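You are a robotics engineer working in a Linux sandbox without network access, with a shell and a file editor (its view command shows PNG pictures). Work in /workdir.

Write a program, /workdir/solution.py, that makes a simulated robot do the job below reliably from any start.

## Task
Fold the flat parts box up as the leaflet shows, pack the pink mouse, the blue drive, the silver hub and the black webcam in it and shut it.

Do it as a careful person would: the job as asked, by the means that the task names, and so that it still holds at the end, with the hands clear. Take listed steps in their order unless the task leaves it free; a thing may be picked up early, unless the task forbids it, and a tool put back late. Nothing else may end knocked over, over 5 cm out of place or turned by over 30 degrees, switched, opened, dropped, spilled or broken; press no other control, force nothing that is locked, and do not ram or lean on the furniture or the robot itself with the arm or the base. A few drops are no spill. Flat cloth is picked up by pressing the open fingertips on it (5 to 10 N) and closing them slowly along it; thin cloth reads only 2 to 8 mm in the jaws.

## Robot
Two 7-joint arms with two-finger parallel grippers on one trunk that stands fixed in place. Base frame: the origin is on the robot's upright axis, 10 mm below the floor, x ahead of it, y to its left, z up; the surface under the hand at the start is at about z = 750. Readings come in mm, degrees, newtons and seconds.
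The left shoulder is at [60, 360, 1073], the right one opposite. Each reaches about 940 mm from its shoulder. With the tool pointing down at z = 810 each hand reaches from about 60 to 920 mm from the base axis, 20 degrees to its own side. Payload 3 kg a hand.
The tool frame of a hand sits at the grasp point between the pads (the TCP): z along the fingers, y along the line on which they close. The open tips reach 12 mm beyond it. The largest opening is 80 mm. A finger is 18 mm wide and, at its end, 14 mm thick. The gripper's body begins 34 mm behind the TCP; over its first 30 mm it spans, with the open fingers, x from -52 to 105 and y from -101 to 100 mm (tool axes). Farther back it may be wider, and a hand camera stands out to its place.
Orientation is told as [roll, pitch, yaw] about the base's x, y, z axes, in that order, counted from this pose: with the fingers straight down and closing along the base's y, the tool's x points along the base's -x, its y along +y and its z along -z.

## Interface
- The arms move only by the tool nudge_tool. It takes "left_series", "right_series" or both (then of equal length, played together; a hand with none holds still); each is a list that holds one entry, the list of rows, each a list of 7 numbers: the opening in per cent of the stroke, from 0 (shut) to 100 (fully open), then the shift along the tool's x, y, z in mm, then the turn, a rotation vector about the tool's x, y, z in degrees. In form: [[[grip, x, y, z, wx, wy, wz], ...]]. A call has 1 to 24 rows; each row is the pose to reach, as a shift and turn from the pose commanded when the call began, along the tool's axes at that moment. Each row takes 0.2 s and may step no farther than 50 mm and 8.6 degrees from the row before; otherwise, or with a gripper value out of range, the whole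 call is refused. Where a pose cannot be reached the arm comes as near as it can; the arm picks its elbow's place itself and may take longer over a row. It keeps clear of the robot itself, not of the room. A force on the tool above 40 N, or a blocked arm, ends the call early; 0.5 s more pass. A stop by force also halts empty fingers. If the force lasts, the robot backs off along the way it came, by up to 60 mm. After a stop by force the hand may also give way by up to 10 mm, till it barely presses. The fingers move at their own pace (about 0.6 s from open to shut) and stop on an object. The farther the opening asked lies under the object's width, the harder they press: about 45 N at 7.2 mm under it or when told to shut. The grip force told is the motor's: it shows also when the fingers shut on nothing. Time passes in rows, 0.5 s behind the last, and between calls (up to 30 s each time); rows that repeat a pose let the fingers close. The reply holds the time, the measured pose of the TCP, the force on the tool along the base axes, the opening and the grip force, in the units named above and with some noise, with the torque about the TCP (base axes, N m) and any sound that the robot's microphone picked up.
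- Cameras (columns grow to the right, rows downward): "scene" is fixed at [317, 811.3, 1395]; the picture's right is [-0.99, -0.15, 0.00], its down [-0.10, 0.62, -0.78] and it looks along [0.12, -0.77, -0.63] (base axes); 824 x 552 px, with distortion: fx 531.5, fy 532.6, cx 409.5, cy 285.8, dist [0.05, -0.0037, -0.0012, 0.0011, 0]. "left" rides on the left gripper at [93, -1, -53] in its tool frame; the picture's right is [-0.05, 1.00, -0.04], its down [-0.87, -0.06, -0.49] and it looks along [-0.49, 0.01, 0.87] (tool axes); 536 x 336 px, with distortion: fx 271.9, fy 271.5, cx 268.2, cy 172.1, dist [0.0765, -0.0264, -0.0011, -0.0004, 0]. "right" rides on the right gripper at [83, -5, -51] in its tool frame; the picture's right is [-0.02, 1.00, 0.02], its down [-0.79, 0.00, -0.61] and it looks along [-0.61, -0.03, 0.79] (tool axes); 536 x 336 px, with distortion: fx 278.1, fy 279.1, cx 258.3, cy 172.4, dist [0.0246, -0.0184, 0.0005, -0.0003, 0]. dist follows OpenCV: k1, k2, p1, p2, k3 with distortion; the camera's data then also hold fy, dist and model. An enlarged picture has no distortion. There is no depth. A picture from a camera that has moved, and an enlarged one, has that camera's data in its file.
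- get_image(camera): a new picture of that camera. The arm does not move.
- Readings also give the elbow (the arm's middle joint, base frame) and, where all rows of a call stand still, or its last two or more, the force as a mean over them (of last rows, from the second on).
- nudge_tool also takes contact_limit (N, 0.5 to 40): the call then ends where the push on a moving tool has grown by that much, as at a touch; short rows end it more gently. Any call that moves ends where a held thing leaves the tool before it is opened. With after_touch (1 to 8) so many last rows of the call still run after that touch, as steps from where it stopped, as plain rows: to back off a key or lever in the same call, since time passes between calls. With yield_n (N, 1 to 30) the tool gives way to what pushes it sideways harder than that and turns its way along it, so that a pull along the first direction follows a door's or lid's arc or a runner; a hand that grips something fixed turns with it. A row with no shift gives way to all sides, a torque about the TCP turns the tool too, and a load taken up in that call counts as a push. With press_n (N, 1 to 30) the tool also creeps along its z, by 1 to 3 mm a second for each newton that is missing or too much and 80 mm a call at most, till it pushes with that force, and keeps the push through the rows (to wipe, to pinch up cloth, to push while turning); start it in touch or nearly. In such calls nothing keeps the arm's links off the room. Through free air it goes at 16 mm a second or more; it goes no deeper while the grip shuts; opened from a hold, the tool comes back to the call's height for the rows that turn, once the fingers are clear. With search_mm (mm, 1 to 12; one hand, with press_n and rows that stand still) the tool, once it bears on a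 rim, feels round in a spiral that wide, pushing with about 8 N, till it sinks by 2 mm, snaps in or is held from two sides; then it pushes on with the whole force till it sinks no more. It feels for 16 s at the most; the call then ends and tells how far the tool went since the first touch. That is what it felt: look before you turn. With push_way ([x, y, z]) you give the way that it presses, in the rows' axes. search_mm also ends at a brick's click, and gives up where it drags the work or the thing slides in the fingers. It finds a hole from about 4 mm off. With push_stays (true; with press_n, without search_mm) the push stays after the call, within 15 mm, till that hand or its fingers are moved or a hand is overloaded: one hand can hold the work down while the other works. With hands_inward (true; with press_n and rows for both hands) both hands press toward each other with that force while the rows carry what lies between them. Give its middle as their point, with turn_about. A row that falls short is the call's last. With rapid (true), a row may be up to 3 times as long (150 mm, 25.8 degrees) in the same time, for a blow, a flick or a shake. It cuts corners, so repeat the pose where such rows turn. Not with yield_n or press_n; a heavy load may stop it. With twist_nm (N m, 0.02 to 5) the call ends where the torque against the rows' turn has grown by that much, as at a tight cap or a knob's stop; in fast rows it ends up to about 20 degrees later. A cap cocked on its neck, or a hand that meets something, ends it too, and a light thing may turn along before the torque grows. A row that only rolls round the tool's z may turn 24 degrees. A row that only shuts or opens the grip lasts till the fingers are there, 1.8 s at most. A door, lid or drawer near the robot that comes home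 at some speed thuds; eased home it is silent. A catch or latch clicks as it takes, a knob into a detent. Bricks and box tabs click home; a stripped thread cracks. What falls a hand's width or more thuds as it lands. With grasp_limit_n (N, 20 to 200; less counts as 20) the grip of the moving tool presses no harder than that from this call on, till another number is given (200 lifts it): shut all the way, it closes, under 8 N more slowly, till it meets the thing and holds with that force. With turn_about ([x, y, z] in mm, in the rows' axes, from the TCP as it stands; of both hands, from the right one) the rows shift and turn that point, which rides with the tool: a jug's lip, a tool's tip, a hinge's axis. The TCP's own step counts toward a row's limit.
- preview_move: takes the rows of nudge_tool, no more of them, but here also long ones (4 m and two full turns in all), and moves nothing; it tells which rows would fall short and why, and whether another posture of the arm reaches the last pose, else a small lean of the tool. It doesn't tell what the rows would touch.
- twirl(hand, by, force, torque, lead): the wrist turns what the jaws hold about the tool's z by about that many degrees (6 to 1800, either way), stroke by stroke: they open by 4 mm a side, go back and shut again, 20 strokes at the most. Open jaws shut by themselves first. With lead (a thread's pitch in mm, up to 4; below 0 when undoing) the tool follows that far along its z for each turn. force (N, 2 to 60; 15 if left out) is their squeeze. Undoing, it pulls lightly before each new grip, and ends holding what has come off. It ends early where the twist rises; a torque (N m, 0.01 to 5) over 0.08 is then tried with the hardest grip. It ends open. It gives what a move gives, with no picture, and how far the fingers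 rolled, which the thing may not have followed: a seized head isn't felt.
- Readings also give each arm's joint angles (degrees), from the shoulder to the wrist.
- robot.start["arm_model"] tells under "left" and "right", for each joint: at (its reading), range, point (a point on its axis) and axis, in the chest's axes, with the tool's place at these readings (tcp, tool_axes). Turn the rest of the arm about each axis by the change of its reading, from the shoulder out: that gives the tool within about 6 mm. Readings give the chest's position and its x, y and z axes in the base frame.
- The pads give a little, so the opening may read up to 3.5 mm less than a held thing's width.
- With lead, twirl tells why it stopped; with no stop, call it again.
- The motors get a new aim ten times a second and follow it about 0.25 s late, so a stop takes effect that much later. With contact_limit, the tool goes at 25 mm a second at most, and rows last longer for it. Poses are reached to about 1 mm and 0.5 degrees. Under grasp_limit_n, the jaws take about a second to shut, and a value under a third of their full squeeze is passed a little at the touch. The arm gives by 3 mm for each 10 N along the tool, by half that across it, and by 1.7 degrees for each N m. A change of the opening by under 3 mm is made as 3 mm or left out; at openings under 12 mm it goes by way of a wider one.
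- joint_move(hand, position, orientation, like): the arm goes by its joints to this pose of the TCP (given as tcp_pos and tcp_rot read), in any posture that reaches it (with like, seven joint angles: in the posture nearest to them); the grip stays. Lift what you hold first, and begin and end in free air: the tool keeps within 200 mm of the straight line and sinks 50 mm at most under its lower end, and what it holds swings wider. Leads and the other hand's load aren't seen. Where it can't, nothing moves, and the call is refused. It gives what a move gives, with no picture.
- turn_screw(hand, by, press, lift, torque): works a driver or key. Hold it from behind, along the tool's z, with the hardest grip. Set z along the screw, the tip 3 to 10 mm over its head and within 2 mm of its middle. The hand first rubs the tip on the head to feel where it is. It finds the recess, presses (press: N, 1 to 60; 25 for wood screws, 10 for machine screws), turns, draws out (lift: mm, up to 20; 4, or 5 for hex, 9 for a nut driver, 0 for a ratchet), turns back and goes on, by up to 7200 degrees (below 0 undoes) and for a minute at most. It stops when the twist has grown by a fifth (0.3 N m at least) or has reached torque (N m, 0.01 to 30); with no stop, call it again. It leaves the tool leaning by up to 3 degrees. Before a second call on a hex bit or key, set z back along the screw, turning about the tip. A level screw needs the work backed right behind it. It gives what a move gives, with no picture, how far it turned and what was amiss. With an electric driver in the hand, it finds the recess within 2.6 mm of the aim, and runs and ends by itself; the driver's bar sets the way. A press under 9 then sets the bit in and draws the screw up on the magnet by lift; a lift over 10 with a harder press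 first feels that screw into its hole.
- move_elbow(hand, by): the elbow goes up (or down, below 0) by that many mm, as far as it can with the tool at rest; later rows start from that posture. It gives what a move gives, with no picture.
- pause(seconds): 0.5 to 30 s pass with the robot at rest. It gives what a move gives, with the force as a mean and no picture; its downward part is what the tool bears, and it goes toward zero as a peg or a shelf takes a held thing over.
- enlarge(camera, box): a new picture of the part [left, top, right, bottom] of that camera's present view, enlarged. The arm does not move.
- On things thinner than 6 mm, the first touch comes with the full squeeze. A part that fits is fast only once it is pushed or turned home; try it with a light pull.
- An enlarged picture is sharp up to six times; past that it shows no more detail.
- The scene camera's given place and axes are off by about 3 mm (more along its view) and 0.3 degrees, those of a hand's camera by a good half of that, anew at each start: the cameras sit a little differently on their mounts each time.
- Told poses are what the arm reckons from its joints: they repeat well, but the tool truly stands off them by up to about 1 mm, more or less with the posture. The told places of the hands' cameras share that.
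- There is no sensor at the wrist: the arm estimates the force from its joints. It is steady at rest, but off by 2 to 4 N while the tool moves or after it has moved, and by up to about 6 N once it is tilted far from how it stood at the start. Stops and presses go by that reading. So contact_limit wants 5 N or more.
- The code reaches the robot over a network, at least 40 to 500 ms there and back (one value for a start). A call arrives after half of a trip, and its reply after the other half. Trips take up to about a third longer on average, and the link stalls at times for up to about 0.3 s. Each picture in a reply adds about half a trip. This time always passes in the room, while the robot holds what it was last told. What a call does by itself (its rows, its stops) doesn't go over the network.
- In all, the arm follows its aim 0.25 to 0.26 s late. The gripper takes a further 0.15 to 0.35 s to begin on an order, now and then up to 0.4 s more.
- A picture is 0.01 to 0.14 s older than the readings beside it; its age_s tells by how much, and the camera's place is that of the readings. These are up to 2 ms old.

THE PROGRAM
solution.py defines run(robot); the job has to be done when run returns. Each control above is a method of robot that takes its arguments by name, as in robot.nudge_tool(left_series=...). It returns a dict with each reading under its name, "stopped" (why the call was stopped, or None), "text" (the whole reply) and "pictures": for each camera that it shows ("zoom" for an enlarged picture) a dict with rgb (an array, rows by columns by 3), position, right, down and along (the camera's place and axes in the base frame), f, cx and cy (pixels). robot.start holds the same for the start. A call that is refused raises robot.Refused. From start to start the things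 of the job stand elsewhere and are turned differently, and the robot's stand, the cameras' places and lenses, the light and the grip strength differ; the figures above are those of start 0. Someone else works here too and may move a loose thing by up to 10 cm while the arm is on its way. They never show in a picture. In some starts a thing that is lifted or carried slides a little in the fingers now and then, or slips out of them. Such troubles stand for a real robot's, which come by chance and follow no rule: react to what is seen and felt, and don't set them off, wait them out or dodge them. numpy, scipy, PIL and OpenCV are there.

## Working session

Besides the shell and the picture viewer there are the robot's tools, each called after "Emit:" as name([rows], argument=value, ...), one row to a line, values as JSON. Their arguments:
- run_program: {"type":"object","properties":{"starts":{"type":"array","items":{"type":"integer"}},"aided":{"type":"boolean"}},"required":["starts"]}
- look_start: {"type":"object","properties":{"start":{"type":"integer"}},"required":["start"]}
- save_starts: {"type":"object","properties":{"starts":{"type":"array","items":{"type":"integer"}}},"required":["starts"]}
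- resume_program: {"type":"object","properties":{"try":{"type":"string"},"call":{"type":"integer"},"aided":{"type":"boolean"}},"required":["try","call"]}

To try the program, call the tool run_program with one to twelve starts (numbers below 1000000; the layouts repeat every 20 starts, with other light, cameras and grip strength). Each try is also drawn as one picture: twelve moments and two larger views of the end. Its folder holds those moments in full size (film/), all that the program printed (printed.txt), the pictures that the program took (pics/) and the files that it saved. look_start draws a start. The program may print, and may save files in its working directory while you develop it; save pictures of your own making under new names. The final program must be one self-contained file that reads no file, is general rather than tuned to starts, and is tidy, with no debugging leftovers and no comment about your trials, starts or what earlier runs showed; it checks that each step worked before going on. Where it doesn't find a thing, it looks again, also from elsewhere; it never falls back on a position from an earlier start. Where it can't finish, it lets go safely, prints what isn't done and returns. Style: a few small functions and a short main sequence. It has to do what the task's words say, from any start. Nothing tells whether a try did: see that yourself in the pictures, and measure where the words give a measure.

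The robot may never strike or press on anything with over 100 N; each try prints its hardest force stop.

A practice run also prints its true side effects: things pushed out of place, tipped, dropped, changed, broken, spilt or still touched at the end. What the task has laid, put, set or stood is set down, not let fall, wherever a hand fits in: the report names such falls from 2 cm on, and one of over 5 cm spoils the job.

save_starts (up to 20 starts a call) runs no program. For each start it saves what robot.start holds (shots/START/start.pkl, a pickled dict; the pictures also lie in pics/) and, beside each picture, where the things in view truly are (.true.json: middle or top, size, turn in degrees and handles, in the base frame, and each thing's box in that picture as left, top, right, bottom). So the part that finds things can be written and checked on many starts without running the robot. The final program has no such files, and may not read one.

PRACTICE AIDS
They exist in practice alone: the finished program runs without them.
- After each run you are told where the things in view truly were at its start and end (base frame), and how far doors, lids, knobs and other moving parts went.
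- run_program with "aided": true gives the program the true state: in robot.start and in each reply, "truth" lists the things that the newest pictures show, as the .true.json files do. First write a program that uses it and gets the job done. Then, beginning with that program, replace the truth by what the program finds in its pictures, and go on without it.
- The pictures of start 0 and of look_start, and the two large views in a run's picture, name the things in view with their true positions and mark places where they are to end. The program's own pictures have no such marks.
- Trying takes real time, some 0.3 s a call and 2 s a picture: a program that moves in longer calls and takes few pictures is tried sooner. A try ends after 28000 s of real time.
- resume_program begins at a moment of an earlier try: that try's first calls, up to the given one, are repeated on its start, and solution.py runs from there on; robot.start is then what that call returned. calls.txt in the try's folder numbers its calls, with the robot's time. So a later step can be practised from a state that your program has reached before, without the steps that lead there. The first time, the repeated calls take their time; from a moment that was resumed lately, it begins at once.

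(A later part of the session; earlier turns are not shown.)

```bash
cd /workdir; wc -l src/*.py; ls; ls dev; cat /tmp/new1.py
```

```text
  126 src/10_geometry.py
   72 src/20_blank.py
  178 src/30_arm.py
  193 src/40_plan.py
  211 src/45_sight.py
   50 src/46_things.py
  158 src/50_look.py
  137 src/60_crease.py
  289 src/62_tray.py
  112 src/70_pack.py
   60 src/80_shut.py
   24 src/90_job.py
 1610 total
dev
old
pics
runs
shots
solution.py
src
start0
arm.py
chk.py
dry.py
ed.py
evlook.py
evspot.py
ex.py
fake.py
geo.py
grid.py
hooks.py
layouts.pkl
leaf.py
lg
lib.py
maps.py
mk.sh
mont.py
off.py
ortho.py
pass1.py
pass2.py
poses.npy
rs
shut_091.py
spk.py
st
sum.py
trial.py
vis.py
def pin_floor(cell, holder, spots, helper, *loose):
    ways = [Way(holder, [tips(vec(*spot, CARD), tool(camera, lean, camera), OPEN)])
            for spot, lean, camera in product(spots, (0, 14, -14), (30, 150, -30, -150))]
    pin, = approach(cell, ways, *loose, helper=helper).poses
    descend(cell, holder, pin)
    holder.press(-UP, 20, settle=8, push_stays=True)

def ear_poses(sign, camera, inner):
    def lifting(angle, r):
        cos, sin, _ = heading(angle) * r
        R = tool(camera, 2 * inner, -90)
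        if inner: return tips(vec(120 * sign, -78.3 - cos, sin), R, OPEN, -90)
        return tips(vec(120 * sign, -78.3 - cos, sin), R, 24 + 2 * FINGER, 90)._replace(gap=24)
    return [lifting(1, 66), lifting(-0.7, 63), lifting(-0.7, 55), *[lifting(a, 55) for a in (12, 26, 40)]]

def edge_pose(sign, camera, y, L, angle, below, lean=0, out=0):
    cos, sin, _ = heading(angle) * L
    R = tool(camera, lean, 90 + 90 * sign)
    return tips(vec(sign * (101.5 + cos + out), y, sin) + below * R[:, 2] + 9 * R[:, 0] * np.sign(R[0, 0]) * sign, R, 24)

def raise_side(cell, name, inner):
    sign, arm = sign_of(name), cell.right
    ear = name.replace('side', 'front ear'); A = lambda: '%.0f/%.0f e%.0f/%.0f' % (DEV['peak'].get(name, 0), true_angles()[name], DEV['peak'].get(ear, 0), true_angles()[ear])
    ways = [Way(arm, [*ear_poses(sign, c, inner)[::5], edge_pose(sign, c, -137, 44, 14, 9), edge_pose(sign, c, -137, 44, 55, 9, 20), edge_pose(sign, c, -45, 45, 14, 9), edge_pose(sign, c, -45, 42, 140, 0)], how=c) for c in (180, 0)]
    pin_floor(cell, cell.left, [(-55 * sign, 25)], ways[0].poses, name)
    c = reach(cell, ways, alone=False).how
    poses = ear_poses(sign, c, inner)
    descend(cell, arm, poses[0]); arm.move(*poses[1:3], step=3); arm.move(*poses[3:], step=15); out = [A()]
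    arm.back_off(-25 * Y, 10 * UP + 45 * sign * X); out.append(A())
    z = 36 * heading(true_angles()[ear])[1]; a0 = np.degrees(np.arctan2(z, 42.5)); L = np.hypot(z, 42.5)
    if z > 5:
        arm.move(edge_pose(sign, c, -137, L, a0, z - 1, 0, 14), settle=3); arm.move(edge_pose(sign, c, -137, L, a0, z - 1), step=4)
        arm.press(-sign * X, 10, settle=6); out.append(A()); arm.aim = edge_pose(sign, c, -137, L, a0, z - 1)
        for a in (25, 40, 55):
            arm.press(-sign * X, 9, *[edge_pose(sign, c, -137, L, b, z - 1, (b - 15) / 2) for b in (a - 7, a)], step=3); out.append(A())
        arm.back_off(30 * sign * X); out.append(A())
        a0 = true_angles()[name]; z = min(45 * heading(a0)[1] - 1, 9)
        arm.move(edge_pose(sign, c, -137, 45, a0, z, 0, 14), edge_pose(sign, c, -45, 45, a0, z, 0, 14)); arm.move(edge_pose(sign, c, -45, 45, a0, z), step=4)
        arm.press(-sign * X, 8, settle=5); arm.aim = edge_pose(sign, c, -45, 45, a0, z)
        arm.move(*[edge_pose(sign, c, -45, 44, a, z) for a in (30, 40, 50)], step=4); out.append(A())
        arm.sync()
        arm.move(*[edge_pose(sign, c, -45, 45, a, z) for a in (60, 75, 90)], *[edge_pose(sign, c, -45, 40, a, 0) for a in (100, 120, 140)], step=8); out.append(A())
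        way = vec(-0.37 * sign, 0, -0.93)
        for _ in range(6):
            arm.press(way, 29, settle=9)
            if tip_of(arm.measured())[2] < 19.5: break
            arm.move(shifted(arm.aim, -6 * way), step=4)
        arm.back_off(-20 * way, -35 * way); out.append(A())
        cell.angles[name] = 90
    print(name, 'inner' if inner else 'outer', ' | '.join(out))
    withdraw(cell)
def run(robot):
    cell = begin(robot)
    for s in ALL[:1]: do(cell, *s)
    k = int(cell.box.origin[0] > 560)
    for name in ('left side', 'right side'):
        DEV['step'] = name; dlog('=====', name); k = 1 - k
        try: raise_side(cell, name, k)
        except Trouble as e: print(name, str(e)[:100]); withdraw(cell)
    finish(cell)
```

```bash
cd /workdir; cat src/00*.py src/10*.py src/20*.py src/30*.py
```

```text
"""Fold the flat parts box, pack the four things in it and shut it.

Lengths are in mm and angles in degrees. The box frame has its origin on the table under the
middle of the box's floor, y toward the lid and z up.
"""
import re
from collections import namedtuple
from contextlib import suppress
from functools import cached_property
from itertools import cycle, islice, product, tee

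import cv2
import numpy as np
from scipy import ndimage
from scipy.optimize import least_squares
from scipy.spatial.distance import cdist
from scipy.spatial.transform import Rotation


class Trouble(Exception):
    """A step did not work out."""


# ---------------------------------------------------------------- geometry

def vec(*values):
    return np.array(values, float)


X, Y, UP = np.eye(3)
TOOL_DOWN = np.diag([-1.0, 1.0, -1.0])
TIP, FINGER, OPEN = 12.0, 13.0, 80.0  # tips beyond the TCP, their thickness, widest opening
Pose = namedtuple("Pose", "p R gap")


def turn(axis, angle):
    return Rotation.from_rotvec(np.multiply.outer(angle, axis), degrees=True).as_matrix()


def heading(angle):
    return vec(np.cos(np.radians(angle)), np.sin(np.radians(angle)), 0)


def azimuth(v):
    return np.degrees(np.arctan2(v[..., 1], v[..., 0]))


def half_turns_off(angle):
    """The angle, brought between -90 and 90 by half turns."""
    return (angle + 90) % 180 - 90


def norm(v):
    return np.linalg.norm(v, axis=-1)


def along(corners, spacing):
    """Points along the line through the corners."""
    corners = np.asarray(corners, float)
    return np.vstack([np.linspace(a, b, int(norm(b - a) / spacing) + 2)
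                      for a, b in zip(corners, corners[1:])])


def square_grid(reach, spacing):
    steps = np.arange(-reach, reach + spacing / 2, spacing)
    return np.dstack(np.meshgrid(steps, steps, 0))


def box_distance(points, low, high):
    """Signed distance of points from an axis-aligned box."""
    out = np.maximum(np.subtract(low, points), np.subtract(points, high))
    return norm(np.maximum(out, 0)) + np.minimum(out.max(-1), 0)


def tool(camera, lean=0, toward=0):
    """Tool axes: fingers down, camera toward one azimuth, wrist leaning toward another."""
    return turn(heading(toward + 90), lean) @ turn(UP, camera - 180) @ TOOL_DOWN


def tips(point, R, gap, side=None):
    """The pose with the middle of the fingertips at the point or, given a side (an azimuth),
    the gripping edge of the fingertip on that side."""
    y = 0 if side is None else gap / 2 * np.sign(R[:, 1] @ heading(side))
    return Pose(point - R @ vec(0, y, TIP), R, gap)


def tip_of(pose):
    return pose.p + TIP * pose.R[:, 2]


def shifted(pose, by):
    return pose._replace(p=pose.p + by)


def swung(pivot, axis, angle):
    """The frame that is turned about the line through the pivot."""
    return Frame(pivot - turn(axis, angle) @ pivot, R=turn(axis, angle))


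class Frame:
    """A place with its axes."""

    def __init__(self, origin, yaw=0.0, R=None):
        self.origin, self.R = np.array(origin, float), turn(UP, yaw) if R is None else R
        self.yaw = azimuth(self.R[:, 0])

    def to_base(self, points):
        return np.asarray(points, float) @ self.R.T + self.origin

    def to_local(self, points):
        return (np.asarray(points, float) - self.origin) @ self.R

    def place(self, pose):
        return Pose(self.to_base(pose.p), self.R @ pose.R, pose.gap)

    def relative(self, pose):
        return Pose(self.to_local(pose.p), self.R.T @ pose.R, pose.gap)

    def moved(self, x, y, yaw, z=0.0):
        return Frame(self.origin + (x, y, z), self.yaw + yaw)

    def distance(self, other, radius):
        """How far a point that far from the origin lies from its place in the other frame."""
        return norm(other.origin - self.origin) + radius * norm(other.R[:, 0] - self.R[:, 0])


# ---------------------------------------------------------------- the blank

CARD, WALL = 3.0, 45.0  # its thickness, and the height of the box's walls
Panel = namedtuple("Panel", "parent outward hinge outline")


def mirrored(half):
    return half + [(-x, y) for x, y in reversed(half)]


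def cut_blank():
    """The panels as they lie flat: parent, azimuth away from it, place of the crease, outline."""
    panels = {
        "floor": Panel(None, 0, 0, mirrored([(101.5, -81.5), (101.5, 81.5)])),
        "front wall": Panel("floor", -90, 81.5, mirrored([(102.5, -126.5), (102.5, -81.5)])),
        "wall top": Panel("front wall", -90, 126.5, mirrored([(98.5, -133.3), (98.5, -126.5)])),
        "inner wall": Panel("wall top", -90, 133.3, mirrored([(95.5, -175.3), (98.5, -133.3)])),
        "back wall": Panel("floor", 90, 81.5, mirrored([(101, 81.5), (101, 126.5)])),
        "lid": Panel("back wall", 90, 126.5, mirrored([(97.2, 126.5), (97.2, 279.3)])),
        "flap": Panel("lid", 90, 279.3, mirrored([(91.5, 279.3), (80, 315.5)])),
    }
    for side, sign, outward in (("right", 1, 0), ("left", -1, 180)):
        for name, parent, way, hinge, outline in (
            ("side", "floor", outward, 101.5,
             [(101.5, -78.3), (146.5, -78.3), (146.5, 78.3), (101.5, 78.3)]),
            ("back ear", f"{side} side", 90, 78.3,
             [(104, 78.3), (144.5, 78.3), (144.5, 110), (134.5, 130), (104, 130)]),
            ("front ear", f"{side} side", -90, 78.3,
             [(104, -136.5), (134, -136.5), (144, -116), (144, -78.3), (104, -78.3)]),
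            ("wing", "lid", outward, 97.2,
             [(97.2, 131.5), (106, 134), (118, 146), (133.2, 172), (133.2, 258), (97.2, 272)]),
        ):
            panels[f"{side} {name}"] = Panel(parent, way, hinge,
                                             [(sign * x, y) for x, y in outline][::sign])
    return panels


PANELS = cut_blank()
COVER = ("back wall", "lid", "left wing", "right wing", "flap")  # still free once the tray is locked


def folded(name, angles, points=None):
    """Where points of a panel (its outline if none are given) are at these crease angles."""
    points = np.array(PANELS[name].outline if points is None else points, float)
    if points.shape[1] == 2:
        points = np.column_stack([points, np.full(len(points), CARD / 2)])
    while (panel := PANELS[name]).parent:
        pivot = heading(panel.outward) * panel.hinge + UP * CARD / 2
        points = (points - pivot) @ turn(heading(panel.outward - 90), angles.get(name, 0)).T + pivot
        name = panel.parent
    return points


def edges(angles, spacing=12):
    """Points along the edges of all panels."""
    outlines = [folded(name, angles) for name in PANELS]
    return np.vstack([along([*corners, corners[0]], spacing) for corners in outlines])


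def standing_edges(angles):
    points = edges(angles)
    return points[points[:, 2] > 2 * CARD]


def faces(angles):
    """The outlines of both faces of all panels."""
    both = [folded(name, angles, [(*corner, z) for z in (0, CARD) for corner in panel.outline])
            for name, panel in PANELS.items()]
    return [face for corners in both for face in np.split(corners, 2)]



# ---------------------------------------------------------------- the arms

HAND_BOXES = [((-22, -101, -60), (22, 101, -34)), ((-32, -101, -140), (32, 101, -60)),
              ((-52, -40, -80), (-20, 40, -40)), ((20, -12, -95), (80, 12, -55))]
FULL_GRIP = 200
FINGER_BOXES = [((-9, 0, -7), (9, FINGER, TIP)), ((-10, 4, -16), (10, 20, -7)),
                ((-11, 8, -34), (11, 26, -16))]


class Arm:
    """One arm: a model of its links, and the calls that move it. Poses are in the box frame."""

    def __init__(self, cell, name):
        start = cell.robot.start
        self.cell, self.robot, self.name = cell, cell.robot, name
        self.model = {key: np.array(value) for key, value in start["arm_model"][name].items()}
        self.chest = vec(*start["chest position"])
        self.shoulder = self.chest + self.model["point"][0]
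        self.sign = self.model["axis"][0][2]
        self.commanded = hand = cell.box.place(self.measured())
        self.camera = (start["pictures"][name]["position"] - hand.p) @ hand.R
        self.mount = np.zeros(7)  # the camera's error: shift, turn, and pixels lost at an edge
        self.white = None         # the table's colour in that camera

    @property
    def aim(self):
        return self.cell.box.relative(self.commanded)

    @aim.setter
    def aim(self, pose):
        self.commanded = self.cell.box.place(pose)

    def read(self, key):
        return np.array(self.cell.reply[f"{self.name}_{key}"], float)

    def measured(self):
        R = Rotation.from_euler("xyz", self.read("tcp_rot"), degrees=True).as_matrix() @ TOOL_DOWN
        return self.cell.box.relative(Pose(self.read("tcp_pos"), R, float(self.read("finger_gap"))))

    def force(self):
        return self.read("contact_force") @ self.cell.box.R

    def joints(self):
        return self.read("joint angles")

    def links(self, q):
        """Joint points, joint axes, tool place and tool axes for rows of joint angles."""
        R, shift, points, axes = np.tile(np.eye(3), (len(q), 1, 1)), self.chest, [], []
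        model = self.model
        for axis, point, angle in zip(model["axis"], model["point"], (q - model["at"]).T):
            points.append(R @ point + shift)
            axes.append(R @ axis)
            R = R @ turn(axis, angle)
            shift = points[-1] - R @ point
        return np.array(points), np.array(axes), R @ model["tcp"] + shift, R @ model["tool_axes"].T

    def solve(self, poses, swivel=0.0):
        """Joint angles for the poses, and the degrees to spare before a joint's limit."""
        p, R, _ = map(np.array, zip(*map(self.cell.box.place, poses)))
        q = np.tile(vec(0, 15, 0, 120, 0, 50, 0), (len(p), 1))
        bearing = azimuth(p - 200 * R[:, :, 2] - self.shoulder)
        q[:, 0], q[:, 2] = self.sign * bearing - 0.8 * swivel, swivel
        q[:, 6] = self.sign * (bearing - azimuth(R[:, :, 0]) + 180)
        liked = q.copy()
        for pull in [0.6] * 9 + [0] * 3:
            points, axes, at, now = self.links(q)
            error = np.hstack([(p - at) / 300, np.cross(now, R, axis=1).sum(2) / 2])[..., None]
            J = np.dstack([np.cross(axes, at - points) / 300, axes]).transpose(1, 2, 0)
            Jt = J.transpose(0, 2, 1)
            step = np.radians((liked - q) * (0, 0, pull, 0, pull, 0, 0))[..., None]
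            step = (step + Jt @ np.linalg.solve(J @ Jt + 1e-4 * np.eye(6), error - J @ step))[..., 0]
            q += np.degrees(step / np.maximum(1, 2 * np.abs(step).max(1, keepdims=True)))
        q[:, 6] = (q[:, 6] + 225) % 360 - 225
        low, high = self.model["range"].T
        low = np.maximum(low, (-180, -180, -180, 35, -180, -180, -360))  # the elbow stays bent
        spare = np.minimum(q - low, high - q).min(1)
        return q, np.where(norm(error[..., 0]) < 0.003, spare, -90)

    def balls(self, q):
        """The arm as balls (centres, radii): first its foot, last its hand."""
        (_, shoulder, _, elbow, wrist, _, flange), axes, p, R = self.links(np.atleast_2d(q))
        x, y, z = R.transpose(2, 0, 1)
        upper, fore = self.sign * axes[2], self.sign * axes[4]
        balls = [(shoulder - UP * d, r) for d, r in ((290, 90), (200, 68), (120, 64))]
        balls += [(shoulder + axes[1] * d, 62) for d in (-60, 60)]
        balls += [(shoulder + upper * d, 60) for d in (130, 235)]
        balls += [(elbow + axes[3] * d, 58) for d in (-55, 55)]
        balls += [(wrist - fore * d + axes[5] * s, r) for d, s, r in (
            (295, 0, 58), (220, 0, 58), (175, 45, 45), (130, 72, 35), (90, 82, 35), (50, 88, 36),
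            (0, 82, 50), (0, 35, 50), (0, -5, 50))]
        balls += [(flange - z * d, 48) for d in (145, 107, 71, 35)]
        balls += [(p - z * d + y * s, r) for d, r in ((120, 30), (88, 34), (58, 27))
                  for s in (-77, -38, 0, 38, 77)]
        balls += [(p - z * 62 - x * 28 + y * s, 27) for s in (-25, 25)]
        balls += [(p + R @ (self.camera - (3, 0, 8)), 26)]
        return np.stack([ball[0] for ball in balls], 1), vec(*[ball[1] for ball in balls])

    def clearance(self, pose, q, card, things):
        """How far the hand and the forearm stay from points on the card and on things,
        and the fingers from the latter."""
        points = np.vstack([card, things, UP * 1e4])
        local = (points - pose.p) @ pose.R
        boxes = HAND_BOXES + [(self.camera - (22, 18, 26), self.camera + (15, 18, 10))]
        gaps = [box_distance(local, *box).min() for box in boxes]
        local[:, 1] = np.abs(local[:, 1]) - pose.gap / 2
        gaps += [box_distance(local[len(card):], *box).min() for box in FINGER_BOXES]
        centres, radii = self.balls(q)
        return min(*gaps, (cdist(self.cell.box.to_base(points), centres[0]) - radii)[:, :22].min())

    def jump(self, pose, q):
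        """Go to the pose by the joints."""
        p, R, _ = self.cell.box.place(pose)
        angles = Rotation.from_matrix(R @ TOOL_DOWN).as_euler("xyz", degrees=True)
        try:
            self.cell.reply = self.robot.joint_move(hand=self.name, position=p.tolist(),
                                                    orientation=angles.tolist(), like=q.tolist())
        except self.robot.Refused as refusal:
            raise Trouble(f"the {self.name} arm finds no way: {refusal}") from None
        self.aim = pose._replace(gap=self.aim.gap)
        self.check()

    def move(self, *poses, step=30, settle=0, loaded=False, **options):
        """Go through the poses in straight lines, at most step mm a row. Card that gives way in
        the fingers stops the robot as a lost load does; with no load, the move then goes on."""
        path = [self.aim]
        for pose in poses:
            last = path[-1]
            swing = Rotation.from_matrix(last.R.T @ pose.R).as_rotvec(degrees=True)
            count = int(max(norm(pose.p - last.p) / step, norm(swing) / 6)) + 1
            path += [Pose(last.p + (pose.p - last.p) * t, last.R @ turn(swing, t), pose.gap)
                     for t in np.arange(1, count + 1) / count]
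        path = path[1:] + path[-1:] * settle
        while path:
            part, path, (p, R, _) = path[:24], path[24:], self.aim
            rows = vec(*[(np.clip(100 * pose.gap / OPEN, 0, 100), *(pose.p - p) @ R,
                          *Rotation.from_matrix(R.T @ pose.R).as_rotvec(degrees=True)) for pose in part])
            self.cell.reply = self.robot.nudge_tool(**{f"{self.name}_series": [rows.tolist()]}, **options)
            self.aim = part[-1]
            gave_way = re.search(r"row (\d+).*left the tool", self.cell.reply["stopped"] or "")
            if gave_way and not loaded:
                self.sync()
                path = part[int(gave_way[1]) - 1:] + path
            else:
                self.check()

    def check(self):
        reply = self.cell.reply
        if reply["stopped"] or "out of reach" in reply["text"]:
            self.sync()
            raise Trouble(f"the {self.name} arm {reply['stopped'] or 'does not reach'}")

    def sync(self):
        """Take the measured pose as the commanded one; right after a stop and in free air."""
        self.aim = self.measured()._replace(gap=self.aim.gap)

    def grip(self, gap, **options):
        self.move(self.aim._replace(gap=gap), settle=1, **options)

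    def lower(self, height, step):
        """Lower the fingertips to that height, or till something is felt."""
        with suppress(Trouble):
            self.move(shifted(self.aim, UP * (height - tip_of(self.aim)[2])), step=step, contact_limit=7)

    def press(self, way, force, *poses, **options):
        """Push that way with that force while going through the poses."""
        self.move(*poses, press_n=force, push_way=(way @ self.aim.R).tolist(), **options)

    def drag(self, shift):
        """Press on what lies under the fingertips and slide it by that shift."""
        self.press(-UP, 10, settle=6)
        self.press(-UP, 10, shifted(self.aim, shift), step=3)

    def back_off(self, *shifts, step=20):
        """Leave a contact by these shifts, one after the other."""
        self.move(*[shifted(self.aim, by) for by in np.cumsum(shifts, 0)], step=step)
        self.sync()

cat: 'src/00*.py': No such file or directory
```

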